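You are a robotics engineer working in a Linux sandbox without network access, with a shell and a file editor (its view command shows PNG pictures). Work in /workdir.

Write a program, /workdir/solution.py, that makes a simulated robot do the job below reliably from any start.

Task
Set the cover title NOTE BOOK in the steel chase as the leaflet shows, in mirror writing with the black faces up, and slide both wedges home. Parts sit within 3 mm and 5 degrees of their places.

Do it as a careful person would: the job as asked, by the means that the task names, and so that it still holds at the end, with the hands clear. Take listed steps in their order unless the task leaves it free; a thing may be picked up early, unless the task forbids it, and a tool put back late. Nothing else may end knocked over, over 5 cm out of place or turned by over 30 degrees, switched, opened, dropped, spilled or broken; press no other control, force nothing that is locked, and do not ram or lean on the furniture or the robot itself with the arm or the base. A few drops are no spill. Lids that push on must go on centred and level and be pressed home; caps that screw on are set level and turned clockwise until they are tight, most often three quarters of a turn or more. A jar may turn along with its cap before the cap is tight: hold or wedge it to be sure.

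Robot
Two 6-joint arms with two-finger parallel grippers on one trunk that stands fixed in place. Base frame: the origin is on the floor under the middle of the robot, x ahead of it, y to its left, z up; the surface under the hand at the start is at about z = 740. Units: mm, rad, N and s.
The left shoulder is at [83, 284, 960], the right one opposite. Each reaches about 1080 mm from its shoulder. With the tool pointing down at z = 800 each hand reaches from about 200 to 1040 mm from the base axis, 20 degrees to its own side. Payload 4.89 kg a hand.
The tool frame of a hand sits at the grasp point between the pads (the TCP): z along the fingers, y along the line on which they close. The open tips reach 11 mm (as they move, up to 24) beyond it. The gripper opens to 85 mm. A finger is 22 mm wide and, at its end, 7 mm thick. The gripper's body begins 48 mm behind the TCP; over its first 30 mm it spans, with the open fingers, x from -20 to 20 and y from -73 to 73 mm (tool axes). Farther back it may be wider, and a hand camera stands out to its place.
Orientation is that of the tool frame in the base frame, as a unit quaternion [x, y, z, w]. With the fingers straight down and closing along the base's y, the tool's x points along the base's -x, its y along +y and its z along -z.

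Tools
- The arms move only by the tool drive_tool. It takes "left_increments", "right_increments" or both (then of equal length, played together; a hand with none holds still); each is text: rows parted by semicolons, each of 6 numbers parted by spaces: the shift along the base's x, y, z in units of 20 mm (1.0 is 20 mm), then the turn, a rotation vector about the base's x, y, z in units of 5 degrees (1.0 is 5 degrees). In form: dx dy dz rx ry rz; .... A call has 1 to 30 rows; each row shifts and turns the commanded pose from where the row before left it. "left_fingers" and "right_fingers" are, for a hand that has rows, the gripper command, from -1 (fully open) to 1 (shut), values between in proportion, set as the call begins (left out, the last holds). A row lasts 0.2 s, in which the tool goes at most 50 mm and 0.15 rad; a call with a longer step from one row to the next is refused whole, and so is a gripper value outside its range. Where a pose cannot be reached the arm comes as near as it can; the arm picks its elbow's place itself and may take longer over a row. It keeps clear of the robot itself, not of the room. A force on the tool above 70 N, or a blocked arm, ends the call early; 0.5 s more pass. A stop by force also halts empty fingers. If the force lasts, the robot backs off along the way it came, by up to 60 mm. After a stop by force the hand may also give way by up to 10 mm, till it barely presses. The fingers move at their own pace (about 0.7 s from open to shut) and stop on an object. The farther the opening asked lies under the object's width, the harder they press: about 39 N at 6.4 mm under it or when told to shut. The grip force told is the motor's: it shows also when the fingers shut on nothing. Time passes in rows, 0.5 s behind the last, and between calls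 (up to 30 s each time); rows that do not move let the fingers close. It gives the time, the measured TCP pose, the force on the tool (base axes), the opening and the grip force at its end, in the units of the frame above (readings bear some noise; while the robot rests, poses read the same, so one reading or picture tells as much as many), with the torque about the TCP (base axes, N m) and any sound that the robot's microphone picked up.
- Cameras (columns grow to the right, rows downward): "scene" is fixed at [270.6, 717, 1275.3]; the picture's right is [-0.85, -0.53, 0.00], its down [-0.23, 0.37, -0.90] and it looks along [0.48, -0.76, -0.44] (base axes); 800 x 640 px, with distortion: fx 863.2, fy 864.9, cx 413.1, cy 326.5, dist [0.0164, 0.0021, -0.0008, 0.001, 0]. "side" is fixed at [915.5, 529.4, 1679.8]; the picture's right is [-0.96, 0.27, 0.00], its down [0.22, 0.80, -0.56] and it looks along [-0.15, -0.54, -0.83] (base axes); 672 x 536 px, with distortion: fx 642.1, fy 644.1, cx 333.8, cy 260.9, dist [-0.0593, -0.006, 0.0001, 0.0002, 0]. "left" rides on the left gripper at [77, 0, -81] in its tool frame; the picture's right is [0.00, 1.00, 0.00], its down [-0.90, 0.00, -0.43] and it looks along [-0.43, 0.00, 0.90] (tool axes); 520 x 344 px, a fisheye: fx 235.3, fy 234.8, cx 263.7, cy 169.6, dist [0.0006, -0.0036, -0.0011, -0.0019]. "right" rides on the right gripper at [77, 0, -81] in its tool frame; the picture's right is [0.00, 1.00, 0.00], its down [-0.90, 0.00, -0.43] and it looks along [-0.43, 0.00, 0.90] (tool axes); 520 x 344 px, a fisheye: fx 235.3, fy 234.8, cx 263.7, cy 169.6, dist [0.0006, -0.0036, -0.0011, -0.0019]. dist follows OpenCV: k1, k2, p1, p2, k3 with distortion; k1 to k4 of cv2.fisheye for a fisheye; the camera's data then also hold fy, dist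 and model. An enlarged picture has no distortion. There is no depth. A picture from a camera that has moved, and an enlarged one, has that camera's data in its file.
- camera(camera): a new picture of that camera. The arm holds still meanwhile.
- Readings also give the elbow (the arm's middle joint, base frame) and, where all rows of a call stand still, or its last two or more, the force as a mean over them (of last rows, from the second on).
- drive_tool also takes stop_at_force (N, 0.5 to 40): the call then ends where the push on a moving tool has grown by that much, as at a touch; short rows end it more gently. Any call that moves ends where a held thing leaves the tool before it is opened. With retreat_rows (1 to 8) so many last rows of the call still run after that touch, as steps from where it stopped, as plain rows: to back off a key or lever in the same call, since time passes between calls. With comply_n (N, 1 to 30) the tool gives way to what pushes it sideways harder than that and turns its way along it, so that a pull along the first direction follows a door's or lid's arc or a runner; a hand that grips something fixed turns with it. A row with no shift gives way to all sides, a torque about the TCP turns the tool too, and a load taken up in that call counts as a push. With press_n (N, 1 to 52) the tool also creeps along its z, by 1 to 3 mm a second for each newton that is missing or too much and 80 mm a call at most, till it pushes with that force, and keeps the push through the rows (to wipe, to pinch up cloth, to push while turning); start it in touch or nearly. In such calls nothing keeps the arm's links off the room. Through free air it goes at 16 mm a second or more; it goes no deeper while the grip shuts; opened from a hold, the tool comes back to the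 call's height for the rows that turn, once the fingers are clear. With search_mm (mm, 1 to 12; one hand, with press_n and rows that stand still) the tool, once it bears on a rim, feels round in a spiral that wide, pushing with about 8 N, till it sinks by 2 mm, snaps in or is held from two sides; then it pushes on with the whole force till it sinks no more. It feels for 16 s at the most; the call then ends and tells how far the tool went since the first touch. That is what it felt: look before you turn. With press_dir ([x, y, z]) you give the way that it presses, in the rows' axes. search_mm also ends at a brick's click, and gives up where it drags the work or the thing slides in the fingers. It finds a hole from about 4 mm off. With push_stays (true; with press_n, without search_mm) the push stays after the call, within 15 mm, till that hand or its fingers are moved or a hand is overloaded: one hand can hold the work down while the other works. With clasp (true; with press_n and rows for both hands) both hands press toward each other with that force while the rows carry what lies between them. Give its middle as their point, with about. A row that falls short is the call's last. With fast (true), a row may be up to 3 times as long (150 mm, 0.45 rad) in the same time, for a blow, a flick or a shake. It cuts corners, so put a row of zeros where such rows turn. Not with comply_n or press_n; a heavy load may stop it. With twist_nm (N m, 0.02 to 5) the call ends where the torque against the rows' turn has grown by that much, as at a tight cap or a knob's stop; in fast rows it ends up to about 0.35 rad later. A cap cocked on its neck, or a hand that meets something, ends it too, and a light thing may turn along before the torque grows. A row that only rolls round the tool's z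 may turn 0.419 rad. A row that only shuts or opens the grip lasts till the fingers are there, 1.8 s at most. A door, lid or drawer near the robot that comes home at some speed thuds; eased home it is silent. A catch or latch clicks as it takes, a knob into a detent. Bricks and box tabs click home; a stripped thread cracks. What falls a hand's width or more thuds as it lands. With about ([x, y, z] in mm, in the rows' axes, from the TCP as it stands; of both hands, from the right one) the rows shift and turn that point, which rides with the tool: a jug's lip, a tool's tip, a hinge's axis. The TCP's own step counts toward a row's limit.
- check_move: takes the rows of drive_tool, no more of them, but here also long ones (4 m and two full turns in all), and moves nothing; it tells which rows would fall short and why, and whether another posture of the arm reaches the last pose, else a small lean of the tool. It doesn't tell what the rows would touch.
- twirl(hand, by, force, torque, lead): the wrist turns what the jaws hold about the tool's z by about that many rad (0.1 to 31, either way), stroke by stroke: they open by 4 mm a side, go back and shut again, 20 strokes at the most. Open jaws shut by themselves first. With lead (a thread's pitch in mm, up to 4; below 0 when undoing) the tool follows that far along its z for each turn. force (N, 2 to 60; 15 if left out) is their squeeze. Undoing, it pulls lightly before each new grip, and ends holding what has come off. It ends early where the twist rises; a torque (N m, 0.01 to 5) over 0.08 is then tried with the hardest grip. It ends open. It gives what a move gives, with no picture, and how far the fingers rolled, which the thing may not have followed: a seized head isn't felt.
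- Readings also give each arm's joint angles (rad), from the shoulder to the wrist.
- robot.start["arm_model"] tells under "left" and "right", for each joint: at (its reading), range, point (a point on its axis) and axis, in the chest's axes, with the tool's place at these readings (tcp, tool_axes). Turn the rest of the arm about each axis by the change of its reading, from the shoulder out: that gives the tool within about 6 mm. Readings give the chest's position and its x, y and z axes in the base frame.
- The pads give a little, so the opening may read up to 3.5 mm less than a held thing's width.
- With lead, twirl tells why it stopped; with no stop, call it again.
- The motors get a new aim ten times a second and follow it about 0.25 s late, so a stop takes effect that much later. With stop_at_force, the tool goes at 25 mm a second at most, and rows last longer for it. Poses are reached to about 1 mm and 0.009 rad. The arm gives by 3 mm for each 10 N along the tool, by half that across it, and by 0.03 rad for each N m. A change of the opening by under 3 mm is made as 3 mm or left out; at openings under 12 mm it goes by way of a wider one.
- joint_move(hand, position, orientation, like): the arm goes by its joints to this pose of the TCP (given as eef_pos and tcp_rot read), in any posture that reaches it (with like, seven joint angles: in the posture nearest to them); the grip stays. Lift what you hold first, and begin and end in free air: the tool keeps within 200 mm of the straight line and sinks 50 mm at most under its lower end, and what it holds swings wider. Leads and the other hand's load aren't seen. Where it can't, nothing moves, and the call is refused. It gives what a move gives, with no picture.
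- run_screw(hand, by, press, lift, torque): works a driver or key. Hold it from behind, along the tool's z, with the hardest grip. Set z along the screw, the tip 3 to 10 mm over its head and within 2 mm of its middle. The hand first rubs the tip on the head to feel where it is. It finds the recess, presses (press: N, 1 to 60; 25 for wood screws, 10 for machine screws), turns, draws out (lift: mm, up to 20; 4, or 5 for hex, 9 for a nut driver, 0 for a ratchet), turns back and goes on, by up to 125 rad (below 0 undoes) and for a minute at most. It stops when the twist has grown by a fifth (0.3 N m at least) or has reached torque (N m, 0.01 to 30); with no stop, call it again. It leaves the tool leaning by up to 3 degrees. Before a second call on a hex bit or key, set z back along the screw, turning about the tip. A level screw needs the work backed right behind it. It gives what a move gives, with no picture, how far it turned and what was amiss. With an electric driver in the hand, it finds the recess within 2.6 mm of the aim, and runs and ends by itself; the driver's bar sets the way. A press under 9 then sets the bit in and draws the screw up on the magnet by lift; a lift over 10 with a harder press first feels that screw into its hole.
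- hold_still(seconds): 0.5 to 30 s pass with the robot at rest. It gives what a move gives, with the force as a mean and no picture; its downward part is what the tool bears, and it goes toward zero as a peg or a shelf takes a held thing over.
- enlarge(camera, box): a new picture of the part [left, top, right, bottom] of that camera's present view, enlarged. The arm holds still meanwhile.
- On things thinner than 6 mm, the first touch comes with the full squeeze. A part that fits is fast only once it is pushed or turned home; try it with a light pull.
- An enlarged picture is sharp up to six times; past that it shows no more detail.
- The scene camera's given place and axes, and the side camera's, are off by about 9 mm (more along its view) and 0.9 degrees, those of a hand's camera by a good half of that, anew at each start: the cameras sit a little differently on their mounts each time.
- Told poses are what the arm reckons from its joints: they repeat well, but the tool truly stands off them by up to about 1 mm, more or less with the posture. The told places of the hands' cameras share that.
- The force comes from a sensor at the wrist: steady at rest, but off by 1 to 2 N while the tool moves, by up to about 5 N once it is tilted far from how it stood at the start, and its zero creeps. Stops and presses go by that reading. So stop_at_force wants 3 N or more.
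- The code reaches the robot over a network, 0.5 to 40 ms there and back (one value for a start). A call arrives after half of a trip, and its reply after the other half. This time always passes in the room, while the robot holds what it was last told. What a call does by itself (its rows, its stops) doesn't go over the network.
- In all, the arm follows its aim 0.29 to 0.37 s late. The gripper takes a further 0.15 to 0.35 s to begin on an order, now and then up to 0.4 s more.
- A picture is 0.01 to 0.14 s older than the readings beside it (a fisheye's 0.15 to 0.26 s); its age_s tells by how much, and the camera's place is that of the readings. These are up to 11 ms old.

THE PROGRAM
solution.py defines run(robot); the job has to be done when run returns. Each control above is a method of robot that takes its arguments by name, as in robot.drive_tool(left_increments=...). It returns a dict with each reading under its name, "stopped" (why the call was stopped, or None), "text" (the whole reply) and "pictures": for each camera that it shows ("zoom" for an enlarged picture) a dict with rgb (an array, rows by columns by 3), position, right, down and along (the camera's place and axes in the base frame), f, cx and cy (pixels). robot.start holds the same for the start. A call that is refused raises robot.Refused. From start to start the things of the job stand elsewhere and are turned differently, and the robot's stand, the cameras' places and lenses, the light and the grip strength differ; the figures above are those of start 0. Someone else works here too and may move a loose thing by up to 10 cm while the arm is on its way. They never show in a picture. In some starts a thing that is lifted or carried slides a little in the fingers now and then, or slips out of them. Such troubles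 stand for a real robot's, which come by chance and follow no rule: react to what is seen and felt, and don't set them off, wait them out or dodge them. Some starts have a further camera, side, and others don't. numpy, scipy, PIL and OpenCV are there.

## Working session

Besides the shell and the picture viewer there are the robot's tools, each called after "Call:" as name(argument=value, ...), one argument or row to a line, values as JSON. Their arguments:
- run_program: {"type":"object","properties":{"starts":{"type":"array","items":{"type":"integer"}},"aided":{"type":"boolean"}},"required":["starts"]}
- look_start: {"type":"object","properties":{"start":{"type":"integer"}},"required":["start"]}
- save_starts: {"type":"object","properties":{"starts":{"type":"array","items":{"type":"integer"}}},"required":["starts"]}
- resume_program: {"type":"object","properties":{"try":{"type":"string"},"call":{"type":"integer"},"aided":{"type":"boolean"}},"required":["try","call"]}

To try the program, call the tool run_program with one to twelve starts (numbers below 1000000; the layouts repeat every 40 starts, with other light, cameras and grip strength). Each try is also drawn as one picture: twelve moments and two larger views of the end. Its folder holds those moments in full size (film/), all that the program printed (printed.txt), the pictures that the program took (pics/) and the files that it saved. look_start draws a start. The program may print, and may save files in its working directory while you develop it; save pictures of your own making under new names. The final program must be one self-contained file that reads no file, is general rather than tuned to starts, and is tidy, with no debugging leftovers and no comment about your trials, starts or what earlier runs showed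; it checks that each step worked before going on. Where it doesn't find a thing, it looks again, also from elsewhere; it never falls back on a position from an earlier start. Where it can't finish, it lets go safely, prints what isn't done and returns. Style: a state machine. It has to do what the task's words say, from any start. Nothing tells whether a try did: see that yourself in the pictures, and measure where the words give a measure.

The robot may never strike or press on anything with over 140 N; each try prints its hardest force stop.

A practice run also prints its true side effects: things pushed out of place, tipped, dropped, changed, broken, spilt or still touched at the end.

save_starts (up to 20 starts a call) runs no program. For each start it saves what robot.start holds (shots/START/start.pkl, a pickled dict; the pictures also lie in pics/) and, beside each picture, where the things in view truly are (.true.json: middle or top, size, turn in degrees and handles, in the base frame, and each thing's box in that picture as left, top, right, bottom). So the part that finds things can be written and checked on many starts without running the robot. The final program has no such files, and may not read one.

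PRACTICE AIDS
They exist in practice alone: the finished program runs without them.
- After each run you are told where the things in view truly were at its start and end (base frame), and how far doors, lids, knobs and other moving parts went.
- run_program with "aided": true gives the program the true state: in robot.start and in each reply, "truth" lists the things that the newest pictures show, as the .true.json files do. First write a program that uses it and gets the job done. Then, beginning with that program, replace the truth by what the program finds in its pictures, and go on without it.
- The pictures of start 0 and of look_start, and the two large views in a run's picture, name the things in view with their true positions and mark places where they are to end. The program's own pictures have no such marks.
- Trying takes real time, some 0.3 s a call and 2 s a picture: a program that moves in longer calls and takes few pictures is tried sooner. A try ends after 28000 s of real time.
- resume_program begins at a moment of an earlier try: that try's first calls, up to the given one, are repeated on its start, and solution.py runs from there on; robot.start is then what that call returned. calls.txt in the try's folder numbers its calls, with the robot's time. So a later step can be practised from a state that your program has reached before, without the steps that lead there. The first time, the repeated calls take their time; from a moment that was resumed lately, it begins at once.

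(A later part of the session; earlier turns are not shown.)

```bash
cd /workdir; cat src/g_grips.py src/h_shop.py
```

```text
# ---------------------------------------------------------------- planning grips

OPPOSITE_FACES = ((0, 1), (2, 4), (3, 5))
STEEPEST = 62.0  # degrees that the tool may lean


class Grips:
    """Ways to hold a part: tool poses in the part's frame, widths, and how good each is."""

    def __init__(self, tools, widths, merits):
        self.tools, self.widths, self.merits = tools, widths, merits

    def __getitem__(self, chosen):
        return Grips(self.tools[chosen], self.widths[chosen], self.merits[chosen])

    def __len__(self):
        return len(self.widths)


def grips_between(kind, first, second):
    """The grips with the pads on these two faces, at every pitch and depth."""
    closing = unit(kind.normals[first] - kind.normals[second])
    forward = np.eye(3)[0 if first == 0 else 2]
    plane = np.array([forward, np.cross(closing, forward)])
    faces = kind.solid[np.array(kind.FACES)[[first, second]]]
    shared = cv2.intersectConvexConvex(*(hull(face @ plane.T) for face in faces))[1][:, 0]
    low, high = shared.min(axis=0), shared.max(axis=0)
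    spots = box_corners(*(np.arange(a + 0.75, b, 1.5) for a, b in zip(low, high)), [0])[:, :2]
    spots = spots[[depth_inside(shared, spot) > 0 for spot in spots]]
    sides = [(face[0] - spots @ plane) @ normal / (closing @ normal)
             for face, normal in zip(faces, kind.normals[[first, second]])]
    tips = box_corners(*(np.linspace(a - 4, b + 4, 15 if b - a < 40 else 23) for a, b in zip(low, high)), [0])[:, :2]
    tools, widths, merits = [], [], []
    for pitch in np.radians(np.arange(0, 360, 15)):
        along = np.array([np.cos(pitch), np.sin(pitch)])
        offsets = spots - tips[:, None]
        under = (np.abs(offsets @ along + 17) < 17) & (np.abs(offsets @ [-along[1], along[0]]) < FINGER / 2)
        for tip, covered in zip(tips, under):
            area = covered.sum() * 1.5 ** 2
            if area < 35:
                continue
            width, middle = (sides[0] - sides[1])[covered].max(), (sides[0] + sides[1])[covered].mean() / 2
            if width > WIDEST - 15:
                continue
            z = along @ plane
            position = tip @ plane + middle * closing - tip_reach(width) * z
            if ((kind.solid - position) @ z).min() < -42:
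                continue
            lever = np.linalg.norm(spots[covered].mean(axis=0))
            for y in (closing, -closing):
                tools.append(pose(position, np.column_stack([np.cross(y, z), y, z])))
                widths.append(width)
                merits.append(1.5 * np.sqrt(min(area / 260, 1)) - 0.012 * lever - 0.003 * width)
    return tools, widths, merits


@functools.cache
def grips_of(kind):
    columns = zip(*(grips_between(kind, *pair) for pair in OPPOSITE_FACES))
    return Grips(*(np.array(sum(column, [])) for column in columns))


@functools.cache
def turnovers(kind):
    """For each face: the faces that one grip can turn it onto, and how many such turns the part is from upright."""
    def can_turn(a, b):
        axis = np.cross(kind.normals[a], kind.normals[b])
        return np.linalg.norm(axis) > 0.9 and np.ptp(kind.solid @ unit(axis)) < WIDEST - 15 and kind.stands_on(b)

    onto = [[b for b in range(6) if can_turn(a, b)] for a in range(6)]
    steps = [0 if kind.upright(pose(rotation=kind.resting(face))) else 9 for face in range(6)]
    for _ in range(4):
        steps = [min([steps[a]] + [steps[b] + 1 for b in onto[a]]) for a in range(6)]
    return onto, steps


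def ways_to_pick(arm, terrain, part, grips):
    """Of these grips the ones that get at the part, their merits counting the room; and the openings to come with."""
    tools = part.place @ grips.tools
    spare = np.minimum(*(arm.wrist(shifted(tools, rise * UP))[1] for rise in (0, 30)))
    tips = apply(tools, hand_points(grips.widths, grips.widths)[:, HAND[:, 2] == 0][:, :30])
    possible = (lean_of(tools) < STEEPEST) & (spare >= 0) & (terrain.clearance(tips) >= 0)
    grips, tools, spare = grips[possible], tools[possible], spare[possible]
    rooms = []
    for gap in (7.0, 4.0):
        points = hand_points(grips.widths, grips.widths + 2 * gap)
        clear = [arm.clearance(terrain, shifted(tools, rise * way_out(tools)), points) for rise in (0, 18)]
        rooms.append(np.minimum(np.minimum(*clear), gap - 2))
    room = np.maximum(*rooms)
    grips.merits = grips.merits + 0.45 * np.sqrt(np.maximum(room, 0)) - 0.008 * lean_of(tools) \
        + 0.01 * np.minimum(spare, 25)
    openings = grips.widths + np.where(rooms[0] >= rooms[1], 14, 8)
    return grips[room >= 0], openings[room >= 0]


def ways_to_land(arm, terrain, chase, slot, grips):
    """Yields (index of grip, merit, pose of the part as it lands, pose after the slide) for setting it in the chase."""
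    kind = slot.kind
    underside = along_outline(kind.corners[4:], 14) + 6 * UP
    for landing, twin in itertools.product(slot.landings, kind.symmetries):
        places = chase @ landing @ twin, chase @ slot.slid(landing) @ twin
        chosen = np.flatnonzero(lean_of(places[0] @ grips.tools) < (8 if len(grips) > 1 else 25))
        own_room = terrain.clearance(apply(chase @ landing, underside)[None])[0]
        if own_room < 0 or not len(chosen):
            continue
        some = grips[chosen]
        points = hand_points(some.widths, some.widths + RELEASE)
        down, slid = (arm.clearance(terrain, place @ some.tools, points) for place in places)
        merits = some.merits + 0.35 * np.sqrt(np.clip(np.minimum(down, own_room), 0, 3)) \
            + 0.35 * np.sqrt(np.clip(slid, 0, 2)) - 0.8 * (slid < 0)
        for index, merit in zip(chosen[down >= 0], merits[down >= 0]):
            yield index, merit, *places


def way_to_rest(arm, terrain, kind, face, grips, spots):
    """The best (index of grip, pose of the part) for laying it on this face at one of these spots, or None."""
    rest = pose(rotation=kind.resting(face))
    rest = shifted(rest, -kind.lowest(rest) * UP)
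    tools = rest @ grips.tools
    lowest = apply(tools, hand_points(grips.widths, grips.widths + 10))[..., 2].min(axis=1)
    merits = grips.merits + 0.3 * np.sqrt(np.clip(lowest - 1.5, 0, 4)) - 0.008 * lean_of(tools)
    order = [i for i in np.argsort(-merits) if lowest[i] > 2 and lean_of(tools[i]) < STEEPEST]
    by_attitude = {tuple(tools[i, :3, :3].round(1).ravel()): i for i in order[::-1]}
    onto, steps = turnovers(kind)
    next_axis = np.cross(kind.normals[face], kind.normals[min(onto[face], key=steps.__getitem__)])
    for index in sorted(by_attitude.values(), key=lambda i: -merits[i]):
        places = np.array([flat(*spot, yaw) @ rest for spot in spots for yaw in range(0, 360, 15)])
        tools = places @ grips.tools[index]
        points = hand_points(grips.widths[index], grips.widths[index] + 10)
        free = np.minimum(arm.clearance(terrain, tools, points), arm.clearance(terrain, shifted(tools, 10 * UP), points) - 8)
        free = (free >= 0) & (arm.wrist(shifted(tools, 50 * UP))[1] > 10)
        cost = np.repeat(np.arange(len(spots)), 24) * 0.15 + 0.5 * tools[:, 0, 0] + 0.5 * np.abs(tools[:, 0, 2])
        cost += (steps[face] > 0) * 2 * np.abs(places[:, 1, :3] @ next_axis)
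        if free.any():
            return index, places[np.where(free, cost, np.inf).argmin()]
    return None


def way_to_push(arm, terrain, chase, slot, way):
    """Where the shut fingers begin and end a push of the slot's part, and how far it has to go; or None.

    They push with their narrow, upright sides, as low as they can so that the part does not tip.
    """
    across = np.cross(UP, way)
    outline = along_outline(apply(slot.place, slot.kind.corners[4:]), 60)
    travel, middle = slot.short_of_home(way), slot.place[:3, 3] @ across
    options = []
    for height, offset, heading in itertools.product((3.0, WALL + 2.3), np.arange(-12, 12.1, 1.0), (0, 180)):
        aside = np.abs(outline @ across - middle - offset)
        behind = outline[aside < 7] @ way
        bearing = outline[aside < 7][behind < behind.min() + 3] @ across if len(behind) else [0]
        if np.ptp(bearing) < 3.5 or height > 0.8 * np.ptp(outline @ way) and height > WALL:
            continue
        start = ((outline[aside < 11] @ way).min() - FINGER / 2 - 3.5) * way + (middle + offset) * across
        rotation = turn("z", heading + np.degrees(np.arctan2(way[1], way[0]))) @ DOWN
        length = 3.5 + (min(travel, 20) if height > WALL else travel)
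        options.append((chase @ pose(start + (height + tip_reach(0)) * UP, rotation), length,
                        -0.08 * abs(offset) - 1.5 * (height > WALL)))
    if not options:
        return None
    starts, lengths, merits = map(np.array, zip(*options))
    direction = chase[:3, :3] @ way
    room = np.min([arm.clearance(terrain, shifted(starts, np.outer(share * (lengths - 4), direction)), hand_points(0, 0))
                   for share in (0, 0.5, 1)], axis=0)
    merits += 0.5 * np.sqrt(np.clip(room, 0, 2)) + 0.2 * starts[:, :3, 0] @ arm.tool[:3, 0]
    if room.max() < 0:
        return None
    best = np.where(room >= 0, merits, -np.inf).argmax()
    return starts[best], shifted(starts[best], direction * lengths[best]), lengths[best] >= travel


def way_to_drag(arm, terrain, part):
    """Where the shut fingertips press on a part's top, and the shift that leaves it the most room; or None."""
    kind, place = part.kind, part.place
    roofs = apply(place, kind.solid)[np.array(kind.FACES)]
    top = roofs[(kind.normals @ place[2, :3]).argmax()].mean(axis=0)
    inner = apply(place, kind.corners - 1.5 * np.sign(kind.corners))
    underside = along_outline(inner[list(kind.FACES[kind.face_down(place)])], 12) + 2 * UP
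    around = (underside[::3, None] + at_height(16 * COMPASS[::5], 0)).reshape(-1, 3)
    bearing = arm.bearing(top)[0]
    tools = np.array([pose(top + offset, turn("z", bearing) @ turn("y", -lean) @ turn("z", heading) @ DOWN)
                      for lean in (0, 25) for heading in range(-90, 90, 15)
                      for offset in box_corners((0, -4, 4), (0, -4, 4), [0])]) @ pose(-tip_reach(0) * UP)
    tools = shifted(tools, np.outer(top[2] - apply(tools, hand_points(0, 0))[..., 2].min(axis=1), UP))
    merits = []
    shifts = [length * direction for length in (16, 32) for direction in at_height(COMPASS[::2], 0)]
    for shift in shifts:
        swept = (underside + np.linspace(0.2, 1, 9)[:, None, None] * shift).reshape(1, -1, 3)
        room = (terrain.height(around + shift) < underside[:, 2].min()).mean()
        tippy = np.ptp(underside @ unit(shift)) < 0.5 * np.ptp(inner[:, 2])
        nearer = unit(arm.shoulder - top) @ unit(shift)
        merits.append(room - 0.3 * tippy + 0.05 * nearer if terrain.clearance(swept)[0] >= 0 else -np.inf)
    for index in np.argsort(merits)[::-1][:np.isfinite(merits).sum()]:
        room = np.min([arm.clearance(terrain, shifted(tools, share * shifts[index] + UP), hand_points(0, 0))
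                       for share in (0, 0.5, 1)], axis=0)
        if room.max() >= 0:
            return tools[np.where(room >= 0, np.minimum(room, 2) - 0.1 * lean_of(tools), -np.inf).argmax()], shifts[index]
    return None
# ---------------------------------------------------------------- what is known about the table

RIM_TO_CHASE = pose((-CHASE_INSIDE[0] / 2, CHASE_INSIDE[1] / 2, -WALL))


def facing_like(rim, yaw):
    """The chase is the same both ways round: the way that is nearer to this yaw."""
    return rim if abs(wrap(yaw_of(rim) - yaw)) <= 90 else rim @ flat(0, 0, 0, 180)


class Part:
    """A loose part: at first a patch of some material, and once inspected a kind with a pose."""

    def __init__(self, material, outline=None, middle=None, area=None):
        self.material, self.outline, self.middle, self.area = material, outline, middle, area
        self.kind = self.place = None
        self.moved = False
        self.failures = 0

    def lies(self, kind, place):
        self.kind, self.place, self.area = kind, place, kind.areas[kind.face_down(place)]
        self.middle, self.outline = place[:3, 3], apply(place, kind.solid)

    def sure(self):
        """Whether its kind is beyond doubt; a letter has to show its face for that."""
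        return self.kind is not None and (self.kind.name not in LETTERS or self.kind.upright(self.place))

    def radius(self):
        return np.linalg.norm(self.outline - self.middle, axis=1).max()

    def solid(self):
        return self.outline if self.kind else np.concatenate([self.outline - 18 * UP, self.outline + 6 * UP])

    def roofs(self):
        return self.kind.roofs(self.place) if self.kind else [self.outline + 12 * UP]


class Workshop:
    """The chase, the forme and the loose parts as far as they are known, and the ways to learn more."""

    def __init__(self, robot):
        self.arms = {side: Arm(robot, side) for side in SHOULDERS}
        self.arm = None   # the one at work; the other is parked
        self.level = TABLE + BOARD
        self.site = self.rim = None
        self.slots, self.loose = make_slots(), []
        self.misses = []  # places at which no part could be made out

    @property
    def chase(self):
        return self.rim @ RIM_TO_CHASE

    def filled(self):
        return [slot for slot in self.slots if slot.place is not None]

    def chase_outline(self, size=CHASE_OUTSIDE):
        return apply(self.rim, at_height(np.array(rectangle(*size)), 0))

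    def in_chase(self, point):
        return depth_inside(self.chase_outline(), point) > 0

    def solids(self, without=None, material=None):
        """The corners of all parts, or all of one material, whose poses are known."""
        known = [(slot.kind, self.chase @ slot.place) for slot in self.filled()]
        known += [(part.kind, part.place) for part in self.loose if part.kind and part is not without]
        return [apply(place, kind.solid) for kind, place in known if material in (None, kind.material)]

    def terrain(self, without=None):
        outer, inner = self.chase_outline(), self.chase_outline(CHASE_INSIDE)
        roofs = self.site.roofs() + [inner - WALL * UP]
        roofs += [np.array([outer[i - 1], outer[i], inner[i], inner[i - 1]]) for i in range(4)]
        roofs += [roof for part in self.loose if part is not without for roof in part.roofs()]
        roofs += [roof for slot in self.filled() if slot is not without
                  for roof in slot.kind.roofs(self.chase @ slot.place)]
        return Terrain(self.level - BOARD, roofs)

    def resting_spots(self, terrain, part):
        """Free spots on the board or the table before it, in easy reach of the right hand; the best first."""
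        points = box_corners(np.arange(420, self.site.foot - 70, 15), np.arange(-480, 121, 15), [0])
        points = points[[depth_inside(self.site.table, point) > 30 for point in points]]
        points[:, 2] = terrain.height(points)
        room = np.maximum(terrain.room(points, self.level), terrain.room(points, self.level - BOARD))
        room -= np.linalg.norm(part.kind.size) / 2
        far = self.arms["right"].bearing(points)[1]
        cost = 0.15 * np.linalg.norm(points - part.middle, axis=1) - 2 * np.minimum(room, 70) \
            + 0.1 * np.linalg.norm(points - self.rim[:3, 3], axis=1) + 0.5 * np.abs(far - np.clip(far, 520, 720))
        usable = (room > 18) & (far > 430) & (far < 820)
        spots = []
        for point in points[usable][np.argsort(cost[usable])]:
            if len(spots) < 10 and all(np.linalg.norm(point - spot) > 60 for spot in spots):
                spots.append(point)
        return spots

    # -- getting about

    def use(self, side):
        if self.arm not in (None, self.arms[side]):
            self.travel(PARKED[self.arm.side], WIDEST)
        self.arm = self.arms[side]
        return self.arm

    def arm_for(self, point):
        right, left = (self.arms[side].bearing(point)[1] for side in ("right", "left"))
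        return self.use("right" if right < max(850, left) and point[1] < 150 else "left")

    def travel(self, goal, opening=None, terrain=None):
        """Takes the working hand to a pose, clear of all that is known; it carries nothing over the forme."""
        arm, stations = self.arm, [goal]
        if self.site is not None:
            detours = [*self.chase_outline(CHASE_OUTSIDE + 20), (self.site.foot - 170, goal[1, 3])]
            forme = apply(self.chase, at_height(np.array(rectangle(190, 110)) + [65, -25], 0))
            stations = arm.route(terrain or self.terrain(), goal, arm.opening if opening is None else opening,
                                 self.level, detours, None if arm.load is None else forme)
            if stations is None:
                raise Trouble("no free way")
        arm.move(*stations, opening=opening, step=40 if arm.load is None else 28)

    def view_of(self, target, radius, away, earlier=(), variety=45.0, slant=24.0):
        """A picture of a point from a handy place that differs from those of the earlier views by up to variety."""
        arm, terrain = self.arm, self.terrain()
        tools = np.concatenate([arm.viewpoints(terrain, target, away * farther) for farther in (1, 1.3)])
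        if not len(tools):
            raise Trouble("no place to look from")
        cameras = tools @ arm.mount
        eyes = cameras[:, :3, 3]
        sights, lengths = unit(eyes - target), np.linalg.norm(eyes - target, axis=1)
        apart = np.full(len(tools), variety)
        for view in earlier:
            turned = degrees_apart(cameras[:, :3, 0], view.told[:3, 0])
            apart = np.minimum(apart, degrees_apart(sights, unit(view.eye - target)) + 0.3 * turned * (variety > 60))
        fingertips = apply(tools, box_corners([11], [-WIDEST / 2, WIDEST / 2], [tip_reach(WIDEST)]))
        beside = degrees_apart(unit(eyes[:, None] - fingertips), sights[:, None]).min(axis=1)
        hidden = np.maximum(np.degrees(np.arctan(0.75 * radius / lengths)) - beside, 0)
        cost = 0.8 * np.abs(degrees_apart(sights, UP) - slant) + 0.25 * lean_of(tools) + 0.3 * (lengths - away)
        cost += 0.04 * sum(degrees_apart(tools[:, :3, 0], heading) for heading in (arm.tool[:3, 0], DOWN[:, 0]))
        self.travel(tools[(cost + 3 * hidden - apart).argmin()], None if arm.load is not None else WIDEST, terrain)
        return arm.look(target, radius)

    # -- finding things

    def overview(self, shift):
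        """Pictures of the whole work place from high up."""
        views = []
        for side, rows in (("left", (250,)), ("right", (0, -235, -470))):
            arm, own = self.use(side), []
            for row, y in enumerate(rows):
                for x, lean in ((617, 0), (800, 15))[::-1 if row % 2 else 1]:
                    self.travel(pose((x - abs(shift), y + shift, 1040), turn("y", -lean) @ DOWN), WIDEST)
                    eye = (arm.tool @ arm.mount)[:3, 3]
                    own.append(arm.look(eye - 370 * turn("y", -lean - 11) @ UP, 215))
            if arm.camera.board_colour is None and not arm.camera.balance(own):
                raise Trouble("the board is not to be seen")
            views += own
        return views

    def unexplained(self, view, material, z, without=None):
        """The blobs of a material in a view that known things do not account for."""
        ignored = view.paint(self.solids(without, material if material in ("brass", "orange") else None), 2.0)
        if material != "lead":
            return blobs(view, material, z, ignored)
        outer, inner = self.chase_outline(), self.chase_outline(CHASE_INSIDE - 9)
        floor = view.paint([inner]) & view.paint([inner - WALL * UP]) & ~view.paint(self.solids(without), 4.5)
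        steel = np.concatenate([outer, outer - (WALL + FLOOR) * UP])
        paper = np.concatenate([self.site.leaflet, self.site.leaflet - [4, 0, BOARD]])
        return blobs(view, material, z, ignored | view.paint([steel, paper], 2.5), floor)

    def is_gone(self, part, views):
        """Whether views that ought to show the part do not."""
        others = self.solids(without=part, material=part.material if part.kind else None)
        areas = [view.share(part.material)[view.paint([part.solid()]) & ~view.paint(others, 1.0)].sum()
                 / view.scale(part.middle) ** 2
                 for view in views if view.shows(part.outline).all() and view.steepness(part.middle) > 0.72]
        return bool(areas) and max(areas) < max(0.2 * part.area, 60)

    def take_stock(self, views):
        """Brings the list of loose parts in line with these views."""
        self.loose = [part for part in self.loose if not self.is_gone(part, views)]
        for material in PART_MATERIALS:
            seen = [(whole + view.steepness(middle), view, outline, middle, area) for view in views
                    for outline, middle, area, whole in self.unexplained(view, material, self.level + 12)
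                    if view.steepness(middle) > 0.62 and area < (1800 if material == "lead" else 9000)
                    and self.site.may_hold_part(middle, view.eye)]
            for _, view, outline, middle, area in sorted(seen, key=lambda sighting: -sighting[0]):
                pixel = view.project(middle)
                if all(depth_inside(view.project(other.solid()), pixel) < 0 for other in self.loose):
                    self.loose.append(Part(material, view.on_plane(outline, middle[2]), middle, area))
                    self.loose[-1].failures = sum(np.linalg.norm((miss - middle)[:2]) < 20 for miss in self.misses)

    def identify(self, part):
        """Looks at a part from several sides for its kind and pose. Tells whether that worked."""
        self.arm_for(part.middle)
        middle, radius = part.middle, part.radius() + 22
        views, sightings = [], []
        while len(views) < 5:
            slant = (24 if len(views) < 2 else 36) - 10 * (part.failures % 2)
            view = self.view_of(middle, radius, 140 + 0.8 * radius, views, slant=slant)
            views.append(view)
            found = self.unexplained(view, part.material, middle[2], without=part)
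            depths = [depth_inside(blob[0], view.project(middle)) / view.scale(middle) for blob in found]
            if max(depths, default=-np.inf) < -15:
                if not sightings:
                    return False
                continue
            outline, _, _, whole = found[np.argmax(depths)]
            sightings.append((view, outline))
            middle, radius = crossing(sightings, middle[2]), radius if whole else min(1.3 * radius, 130)
            if len(sightings) < 2:
                continue
            kind, place, rating = self.make_out(part, sightings, middle)
            if rating < (SURE_RATING if len(views) < 4 else FAIR_RATING):
                continue
            face_shown = max(unit(view.eye - place[:3, 3]) @ place[:3, 2] for view in views) > 0.3
            if kind.glyph is None or face_shown or len(views) >= 4:
                part.lies(kind, place)
                self.take_stock(views[-2:])
                if part not in self.loose:
                    self.loose.append(part)
                return True
        return False

    def make_out(self, part, sightings, middle):
        """The kind, pose and rating that explain these sightings of a part best."""
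        views = [view for view, _ in sightings]
        cover = [solid for solid in self.solids(without=part) if depth_inside(solid, middle) < 0]
        levels = [-BOARD, 0] + [FLOOR, FLOOR + WALL, FLOOR + 18, FLOOR + 24] * self.in_chase(middle)
        levels = self.level + np.array(levels)
        before = [(part.kind, part.place[None])] if part.kind else []
        expected = (part.kind, part.place) if part.moved else None
        guesses = before + guesses_by_outline(part.material, sightings, middle)
        results = [recognise(guesses, views, levels, cover, expected)]
        if results[0][2] < SURE_RATING:
            outline = np.concatenate([view.on_plane(outline, middle[2]) for view, outline in sightings])
            guesses = guesses_by_trial(part.material, views[-3:], outline, levels, cover)
            results.append(recognise(guesses, views, levels, cover, expected))
        return max(results, key=lambda result: result[2])

    def find_chase(self):
        """Finds the chase again after it was not seen where it stood."""
        views = []
        for _ in range(3):
            views.append(self.view_of(self.rim[:3, 3], 240, 330, views, slant=15))
            for guess in (spot_chase(views, self.rim[2, 3]), self.rim):
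                rim = guess if guess is None else fit_rim(views, guess, (12, 4, 2))
                if rim is not None:
                    self.rim = facing_like(rim, yaw_of(self.rim))
                    return
        raise Trouble("the chase is not to be found")

    def view_forme(self, earlier):
        """A picture of the forme, by which the chase's pose is brought up to date."""
        views = list(earlier)
        for attempt in range(3):
            if attempt:
                self.find_chase()
            views.append(self.view_of(apply(self.chase, [80, -60, 15]), 125, 240, views, slant=15))
            rim = fit_rim(views[-1:], self.rim, (5, 2))
            if rim is not None:
                self.rim = rim
                return views[-1]
        raise Trouble("the chase cannot be measured")

    def locate(self, slot, view):
        """Measures where a slot's part lies in the chase, anywhere on its way home. Tells whether it is there."""
        kind, chase = slot.kind, self.chase
        cover = [np.maximum(solid, [-np.inf, -np.inf, chase[2, 3] + kind.height]) for solid in self.solids()
                 if solid[:, 2].max() > chase[2, 3] + kind.height + RELIEF * (kind.glyph is not None) + 0.5]
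        evidence = Evidence(kind, [view], (chase @ slot.place)[:3, 3], top_only=True, cover=cover)
        swing, axes = 120 / kind.size.max(), chase[:3, :3]
        results = [evidence.climb(chase @ slot.place, (2, 2, 0, 0, 0, swing), axes)]
        if slot.stirred or results[0][1] < 0.86:
            way = (slot.home - slot.place)[:3, 3] / 2
            spread = (*(np.abs(way[:2]) + 5), 0, 0, 0, 6 + swing)
            results.append(evidence.climb(chase @ slot.home, (2.5, 2.5, 0, 0, 0, swing), axes))
            results.append(evidence.climb(chase @ shifted(slot.place, way), spread, axes, first=1500))
        place, rating = max(results, key=lambda result: result[1])
        square, square_rating = evidence.climb(pose(place[:3, 3], (chase @ slot.home)[:3, :3]), (1, 1, 0, 0, 0, 0), axes)
        if rating < 0.78 - 0.15 * slot.adoptions:
            return False
        slot.place, slot.stirred = inverse(chase) @ (square if square_rating > rating - 0.02 else place), False
        return True
```

```bash
cd /workdir; cat dev/build.py dev/hooks.py dev/lib.py dev/sub.py dev/lg.py; ls runs | tail -30; df -h /workdir | tail -1
```

```text
import glob,sys
src="\n\n".join(open(f).read() for f in sorted(glob.glob('/workdir/src/*.py')))
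if 'final' not in sys.argv:
    src+="\n\n"+open('/workdir/dev/hooks.py').read()
    for a in sys.argv[1:]:
        if '=' in a: src+="\n"+a+"\n"
        if a.endswith('.pkl'):
            import base64; src+="\nRESUME=%r\n"%base64.b64encode(open(a,'rb').read())
open('/workdir/solution.py','w').write(src); compile(src,'solution.py','exec')
# ======== development hooks ========
import pickle, time, traceback, base64, copy, os
MAX_CALLS=1100; RESUME=None; STOP_AFTER=99; VERBOSE=1; KEEP=False
class Spy:
    def __init__(s,robot): s.r=robot; s.start=robot.start; s.Refused=robot.Refused; s.n=0; s.truth={}; s.pics=0; s.t=0; s.last=[]
    def __getattr__(s,name):
        def call(**kw):
            s.n+=1
            r=getattr(s.r,name)(**kw)
            s.t=r.get('time',s.t)
            if name=='enlarge': s.pics+=1; s.last=r.get('truth') or []
            if r.get('stopped') and 'as much as was asked' not in r['stopped']: log('   STOP',r['stopped'][:150])
            return r
        return call
SPY=None; JOB=None
def log(*a):
    with open('log.txt','a') as f: print('[%d]'%SPY.n,*a,file=f)
def f1(v): return np.array2string(np.array(v,float).round(1),separator=' ').replace('  ',' ')
def truth_near(p,mat=None):
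    T=[t for t in SPY.last if 'chase' not in t['name']]
    return min(T,key=lambda t:np.linalg.norm(np.array(t['centre'])-p),default=None)
def vs_truth(kind,P):
    c=apply(P,[0,0,1.5*(kind.glyph is not None)]); t=truth_near(c)
    if t is None or kind.name=='wedge': return ''
    return '| T %s d%s yaw%+.1f tilt %d'%(t['name'].split()[-1],f1(c-t['centre']),(yaw_of(P)-t['yaw']+90)%180-90,t['tilt'])
def keep(name,obj):
    if KEEP: pickle.dump(obj,open('%03d_%s.pkl'%(SPY.n,name),'wb'))
def bare(v):
    return dict(v.__dict__,cache={},camera=dict(v.camera.__dict__))
def draw(name,v,items):
    img=np.clip(v.rgb*1.2,0,255).astype(np.uint8)
    for kind,P in items:
        c=v.project(apply(P,kind.corners))
        for i,j in kind.edges:
            if j<4 or len(items)==1: cv2.line(img,tuple(np.round(c[i]*8).astype(int)),tuple(np.round(c[j]*8).astype(int)),(255,0,0) if j<4 else (0,255,255),1,cv2.LINE_AA,3)
    cv2.imwrite('d%03d_%s.jpg'%(SPY.n,name),img[...,::-1])
_make_out=Workshop.make_out; _trial=guesses_by_trial
def guesses_by_trial(*a):
    log('   (trial)'); return _trial(*a)
def make_out(s,part,S,middle):
    keep('rec',(part.material,[(bare(v),o) for v,o in S],snapshot(s),s.loose.index(part),SPY.last,middle))
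    k,P,r=_make_out(s,part,S,middle)
    log('   rec',len(S),s.arm.side[0],k.name,'r%.2f'%r,f1(P[:3,3]),'yaw %.0f face %d tilt %.0f low %.1f'%(yaw_of(P),k.face_down(P),np.degrees(np.arccos(np.clip(P[2,2],-1,1))),k.lowest(P)),vs_truth(k,P))
    draw('rec',S[-1][0],[(k,P)])
    return k,P,r
Workshop.make_out=make_out
_slid=slid_in_hand
def slid_in_hand(kind,view,place,axes):
    P=_slid(kind,view,place,axes); keep('hand',(kind.name,bare(view),place,axes,SPY.last))
    if P is not None:
        d=axes.T@(P-place)[:3,3]; a=axes.T@Rotation.from_matrix(P[:3,:3]@place[:3,:3].T).as_rotvec(degrees=True)
        log('   SLID',f1(d),f1(a),vs_truth(kind,P)); draw('hand',view,[(kind,P)])
    else: log('   hand',vs_truth(kind,place))
    return P
_climb=Evidence.climb; BEST=[0]
def climb(s,*a,**k):
    P,r=_climb(s,*a,**k); BEST[0]=max(BEST[0],r); return P,r
Evidence.climb=climb
_locate=Workshop.locate
def locate(s,slot,view):
    if slot is s.filled()[0]: keep('check',(bare(view),s.rim,[(i,x.place) for i,x in enumerate(s.slots)],SPY.last))
    st=slot.stirred; BEST[0]=0; ok=_locate(s,slot,view); r=BEST[0]
    d=(slot.place-slot.home)[:2,3]*[1,-1]; y=wrap(yaw_of(slot.place)-yaw_of(slot.home))
    if st or r<0.82 or np.abs(d).max()>1.5 or s.slots[-1].place is not None:
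        log('   at' if ok else '   NOT at',slot.kind.name,'r%.2f'%r,f1(d),'%.1fdeg'%y,vs_truth(slot.kind,s.chase@slot.place))
    if slot is s.filled()[-1] or not ok: draw('check',view,[(x.kind,s.chase@x.place) for x in s.filled()])
    return ok
Workshop.locate=locate
_stock=Workshop.take_stock
def take_stock(s,views):
    old=list(s.loose); _stock(s,views); P=lambda p:(p.kind.name if p.kind else p.material[:2],*p.middle[:2].astype(int).tolist(),int(p.area))
    a=[P(p) for p in s.loose if p not in old]; b=[P(p) for p in old if p not in s.loose]
    if a or b: log('   stock','+%s'%a if a else '','-%s'%b if b else '')
Workshop.take_stock=take_stock
_fit_rim=fit_rim
def fit_rim(views,rim,reaches,calibrate=False,known=False):
    r=_fit_rim(views,rim,reaches,calibrate,known)
    if calibrate:
        e=views[0].camera.error; keep('calib',([bare(v) for v in views],rim))
        log('   calib',None if r is None else (f1(r[:3,3]),round(yaw_of(r),2)),f1(e[:3,3]),f1(Rotation.from_matrix(e[:3,:3]).as_rotvec(degrees=True)),[(t['centre'],t['yaw']) for t in SPY.last if 'chase' in t['name']])
    elif r is None: log('   rim not fitted')
    elif distance(r,rim)>1.2 or angle_between(r,rim)>0.7: log('   rim moved',f1((r-rim)[:2,3]),'%.1f'%angle_between(r,rim))
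    return r
fit_rim.__globals__['fit_rim']=fit_rim
_stays=rim_stays
def rim_stays(v,r):
    x=_stays(v,r)
    if not x: log('   rim does not stay')
    return x
_feel=Arm.feel
def feel(s,goal,force,slow=10.0):
    st=s.tool; t=_feel(s,goal,force,slow); u=unit((goal-st)[:3,3])
    if VERBOSE>1: log('   feel',force,'touch' if t else 'free','left %.1f of %.1f'%((goal-s.tool)[:3,3]@u,distance(goal,st)))
    return t
Arm.feel=feel
def snapshot(job):
    P=lambda p:dict(p.__dict__,kind=p.kind and p.kind.name)
    return dict(level=job.level,site=(job.site.board,job.site.table),rim=job.rim,cams={h:a.camera.__dict__ for h,a in job.arms.items()},arm=job.arm.side,
      slots=[{k:getattr(s,k) for k in('place','pushes','stirred','stops','adoptions')} for s in job.slots],loose=[P(p) for p in job.loose],mount={h:(a.mount,{k:v for k,v in a.lens.items() if k!='rgb'}) for h,a in job.arms.items()})
def restore(job,d):
    job.level,job.rim,job.calibrated,job.surveys=d['level'],d['rim'],True,1
    job.site=Site(*d['site']); job.arm=job.arms[d['arm']]
    for h,a in job.arms.items(): a.camera.__dict__.update(d['cams'][h]); a.mount=d['mount'][h][0]
    for s,v in zip(job.slots,d['slots']): s.__dict__.update(v)
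    for p in d['loose']:
        q=Part(None); q.__dict__.update(p); q.kind=KINDS.get(p['kind']); job.loose.append(q)
def run(robot):
    global SPY,JOB
    SPY=Spy(robot)
    if RESUME:
        d=pickle.loads(base64.b64decode(RESUME))
        SPY.start=dict(robot.start,pictures={h:dict(d['mount'][h][1],rgb=np.zeros((344,520,3))) for h in('left','right')})
    JOB=job=Job(SPY); state=job.begin
    if RESUME: restore(job,d); state=job.choose
    t0=time.time(); c0=time.process_time(); troubles=0
    while state is not None:
        name=state.__name__
        if name=='choose':
            pickle.dump(snapshot(job),open('state%03d.pkl'%SPY.n,'wb'))
            if len(job.filled())>=STOP_AFTER or SPY.n>MAX_CALLS: state=job.finish
        if SPY.n>MAX_CALLS+100: break
        try:
            state=state()
            if name=='survey' and job.site: log('SURVEY',f1(job.site.board[[0,2],:2].ravel()),'level %.1f'%job.level,len(job.loose))
            if name=='choose' and job.slot: log('CHOOSE',job.slots.index(job.slot),job.slot.kind.name,job.part and f1(job.part.middle),'e',job.effort)
            if name=='plan' and state==job.pick:
                T=job.part.place@job.grip.tools[0]
                log('   plan',job.arm.side,'face',job.face,'merit %.2f w %.1f open %.0f lean %.0f'%(job.grip.merits[0],job.grip.widths[0],job.opening,lean_of(T)),'tip',f1(apply(job.grip.tools[0],[0,0,tip_reach(job.grip.widths[0])])))
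            if name=='plan' and state==job.check: log('   ADOPTED')
            if name=='pick': log('   picked %.1f'%job.arm.width)
            if name=='lower' and job.face is not None: log('   rested',f1(job.part.middle))
            if name in('search','give_up'): log('  ',name.upper())
            if name=='drag': log('   DRAG',f1(job.part.middle),job.part.failures)
            if name=='push': log('   push',job.shove[0].kind.name,'v' if job.shove[1][1] else 'u',len(job.shove[0].stops))
        except (Trouble,robot.Refused) as e:
            log('TROUBLE in',name,':',e); troubles+=1
            state={job.finish:None,job.give_up:job.finish}.get(state,job.recover)
        except Exception:
            log('CRASH',traceback.format_exc()); raise
    log('END calls',SPY.n,'pics',SPY.pics,'sim',SPY.t,'real %.0f cpu %.0f'%(time.time()-t0,time.process_time()-c0),'troubles',troubles)
import glob,pickle,sys,numpy as np
exec("\n\n".join(open(f).read() for f in sorted(glob.glob('/workdir/src/*.py'))))
def unbare(d):
    v=View.__new__(View); v.__dict__.update(d); c=Camera(); c.__dict__.update(d['camera']); v.camera=c; v.cache={}; return v
def f1(v): return np.array2string(np.array(v,float).round(1),separator=' ').replace('  ',' ')
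def truth_near(T,p):
    T=[t for t in T if 'chase' not in t['name']]
    return min(T,key=lambda t:np.linalg.norm(np.array(t['centre'])-p),default=None)
def shop():
    w=Workshop.__new__(Workshop); w.slots=make_slots(); w.loose=[]; return w
import json
def zoom_view(run,call,cam):
    calls=[l.split() for l in open('/workdir/runs/%s/calls.txt'%run)]
    n=sum(1 for l in calls if l[0].isdigit() and int(l[0])<=int(call) and l[3] in('enlarge','camera'))
    f=sorted(glob.glob('/workdir/runs/%s/pics/*_zoom.png'%run),key=lambda f:int(f.split('/')[-1].split('_')[0]))[n-1]
    d=json.load(open(f[:-3]+'json')); d['rgb']=cv2.imread(f)[...,::-1].copy(); v=View(d,cam); v.hand_solids=[apply(v.told@inverse(state(run).arms['right'].mount),s) for s in finger_solids(85)]; return v
def cams(run):
    d=pickle.load(open(sorted(glob.glob('/workdir/runs/%s/state*.pkl'%run))[0],'rb')); out={}
    for h,c in d['cams'].items(): out[h]=Camera(); out[h].__dict__.update(c)
    return out
PAL=dict(board=(200,190,160),table=(0,110,60),grey=(130,140,190),beech=(255,200,200),walnut=(120,40,10),brass=(255,255,0),orange=(255,110,0))
def classes(v):
    im=sum(v.share(m)[...,None]*np.array(c) for m,c in PAL.items())*(1-v.share('black')[...,None])
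    return im.astype(np.uint8)
def show(ims,cols,size):
    sys.path.insert(0,'/workdir/dev'); from mont import mont; from PIL import Image
    mont([Image.fromarray(i) for i in ims],'/tmp/a.png',cols,size)
def shop_from(d):
    w=Workshop.__new__(Workshop); w.slots=make_slots(); w.loose=[]; w.misses=[]; w.level,w.rim=d['level'],d['rim']
    w.site=Site(*d['site']) if isinstance(d['site'],tuple) else Site(d['site']['board'],d['site']['table'])
    for s,v in zip(w.slots,d['slots']): s.__dict__.update(v if isinstance(v,dict) else dict(place=v[0]))
    for p in d['loose']:
        q=Part(None); q.__dict__.update(p); q.kind=KINDS.get(p['kind']); w.loose.append(q)
    w.arms={}
    for h in SHOULDERS:
        a=w.arms[h]=Arm.__new__(Arm); a.side=h; a.shoulder=SHOULDERS[h]; a.mount=d['mount'][h][0]; a.load=None
        a.reading={h+'_tcp_rot':[0,1,0,0],h+'_eef_pos':PARKED[h][:3,3],h+'_opening':85}
    w.arm=w.arms['right']
    return w
def state(run,call=None):
    fs=sorted(glob.glob('/workdir/runs/%s/state*.pkl'%run),key=lambda f:int(f.split('state')[-1][:-4]))
    fs=[f for f in fs if call is None or int(f.split('state')[-1][:-4])<=call]
    return shop_from(pickle.load(open(fs[0 if call is None else -1],'rb')))
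def sub(p,a,b):
    p='/workdir/'+p; s=open(p).read(); assert s.count(a)==1,(p,s.count(a),a); open(p,'w').write(s.replace(a,b))
import sys,re
# lg.py run from to [all]
run=sys.argv[1]; a=int(sys.argv[2]); b=int(sys.argv[3]); allf='all' in sys.argv
for l in open('/workdir/runs/%s/log.txt'%run):
    m=re.match(r'\[(\d+)\] +(.*)',l)
    if not m or not a<=int(m[1])<=b: continue
    t=m[2]
    if not allf and t.startswith(('feel','hand','picked')): continue
    print(m[1],re.sub(r' +',' ',t)[:(400 if allf else 130)])
003_start0
004_start0
005_start0
006_start0
007_start0
008_start0
008_start13
008_start25
008_start27
008_start29
008_start34
009_start0
010_start8
011_start8
012_start8
013_start0
013_start16
013_start25
013_start27
013_start29
013_start5
014_start0
014_start16
014_start21
014_start25
014_start27
014_start29
015_start21
/dev/vda        252G  6.2G   75G   8% /
```

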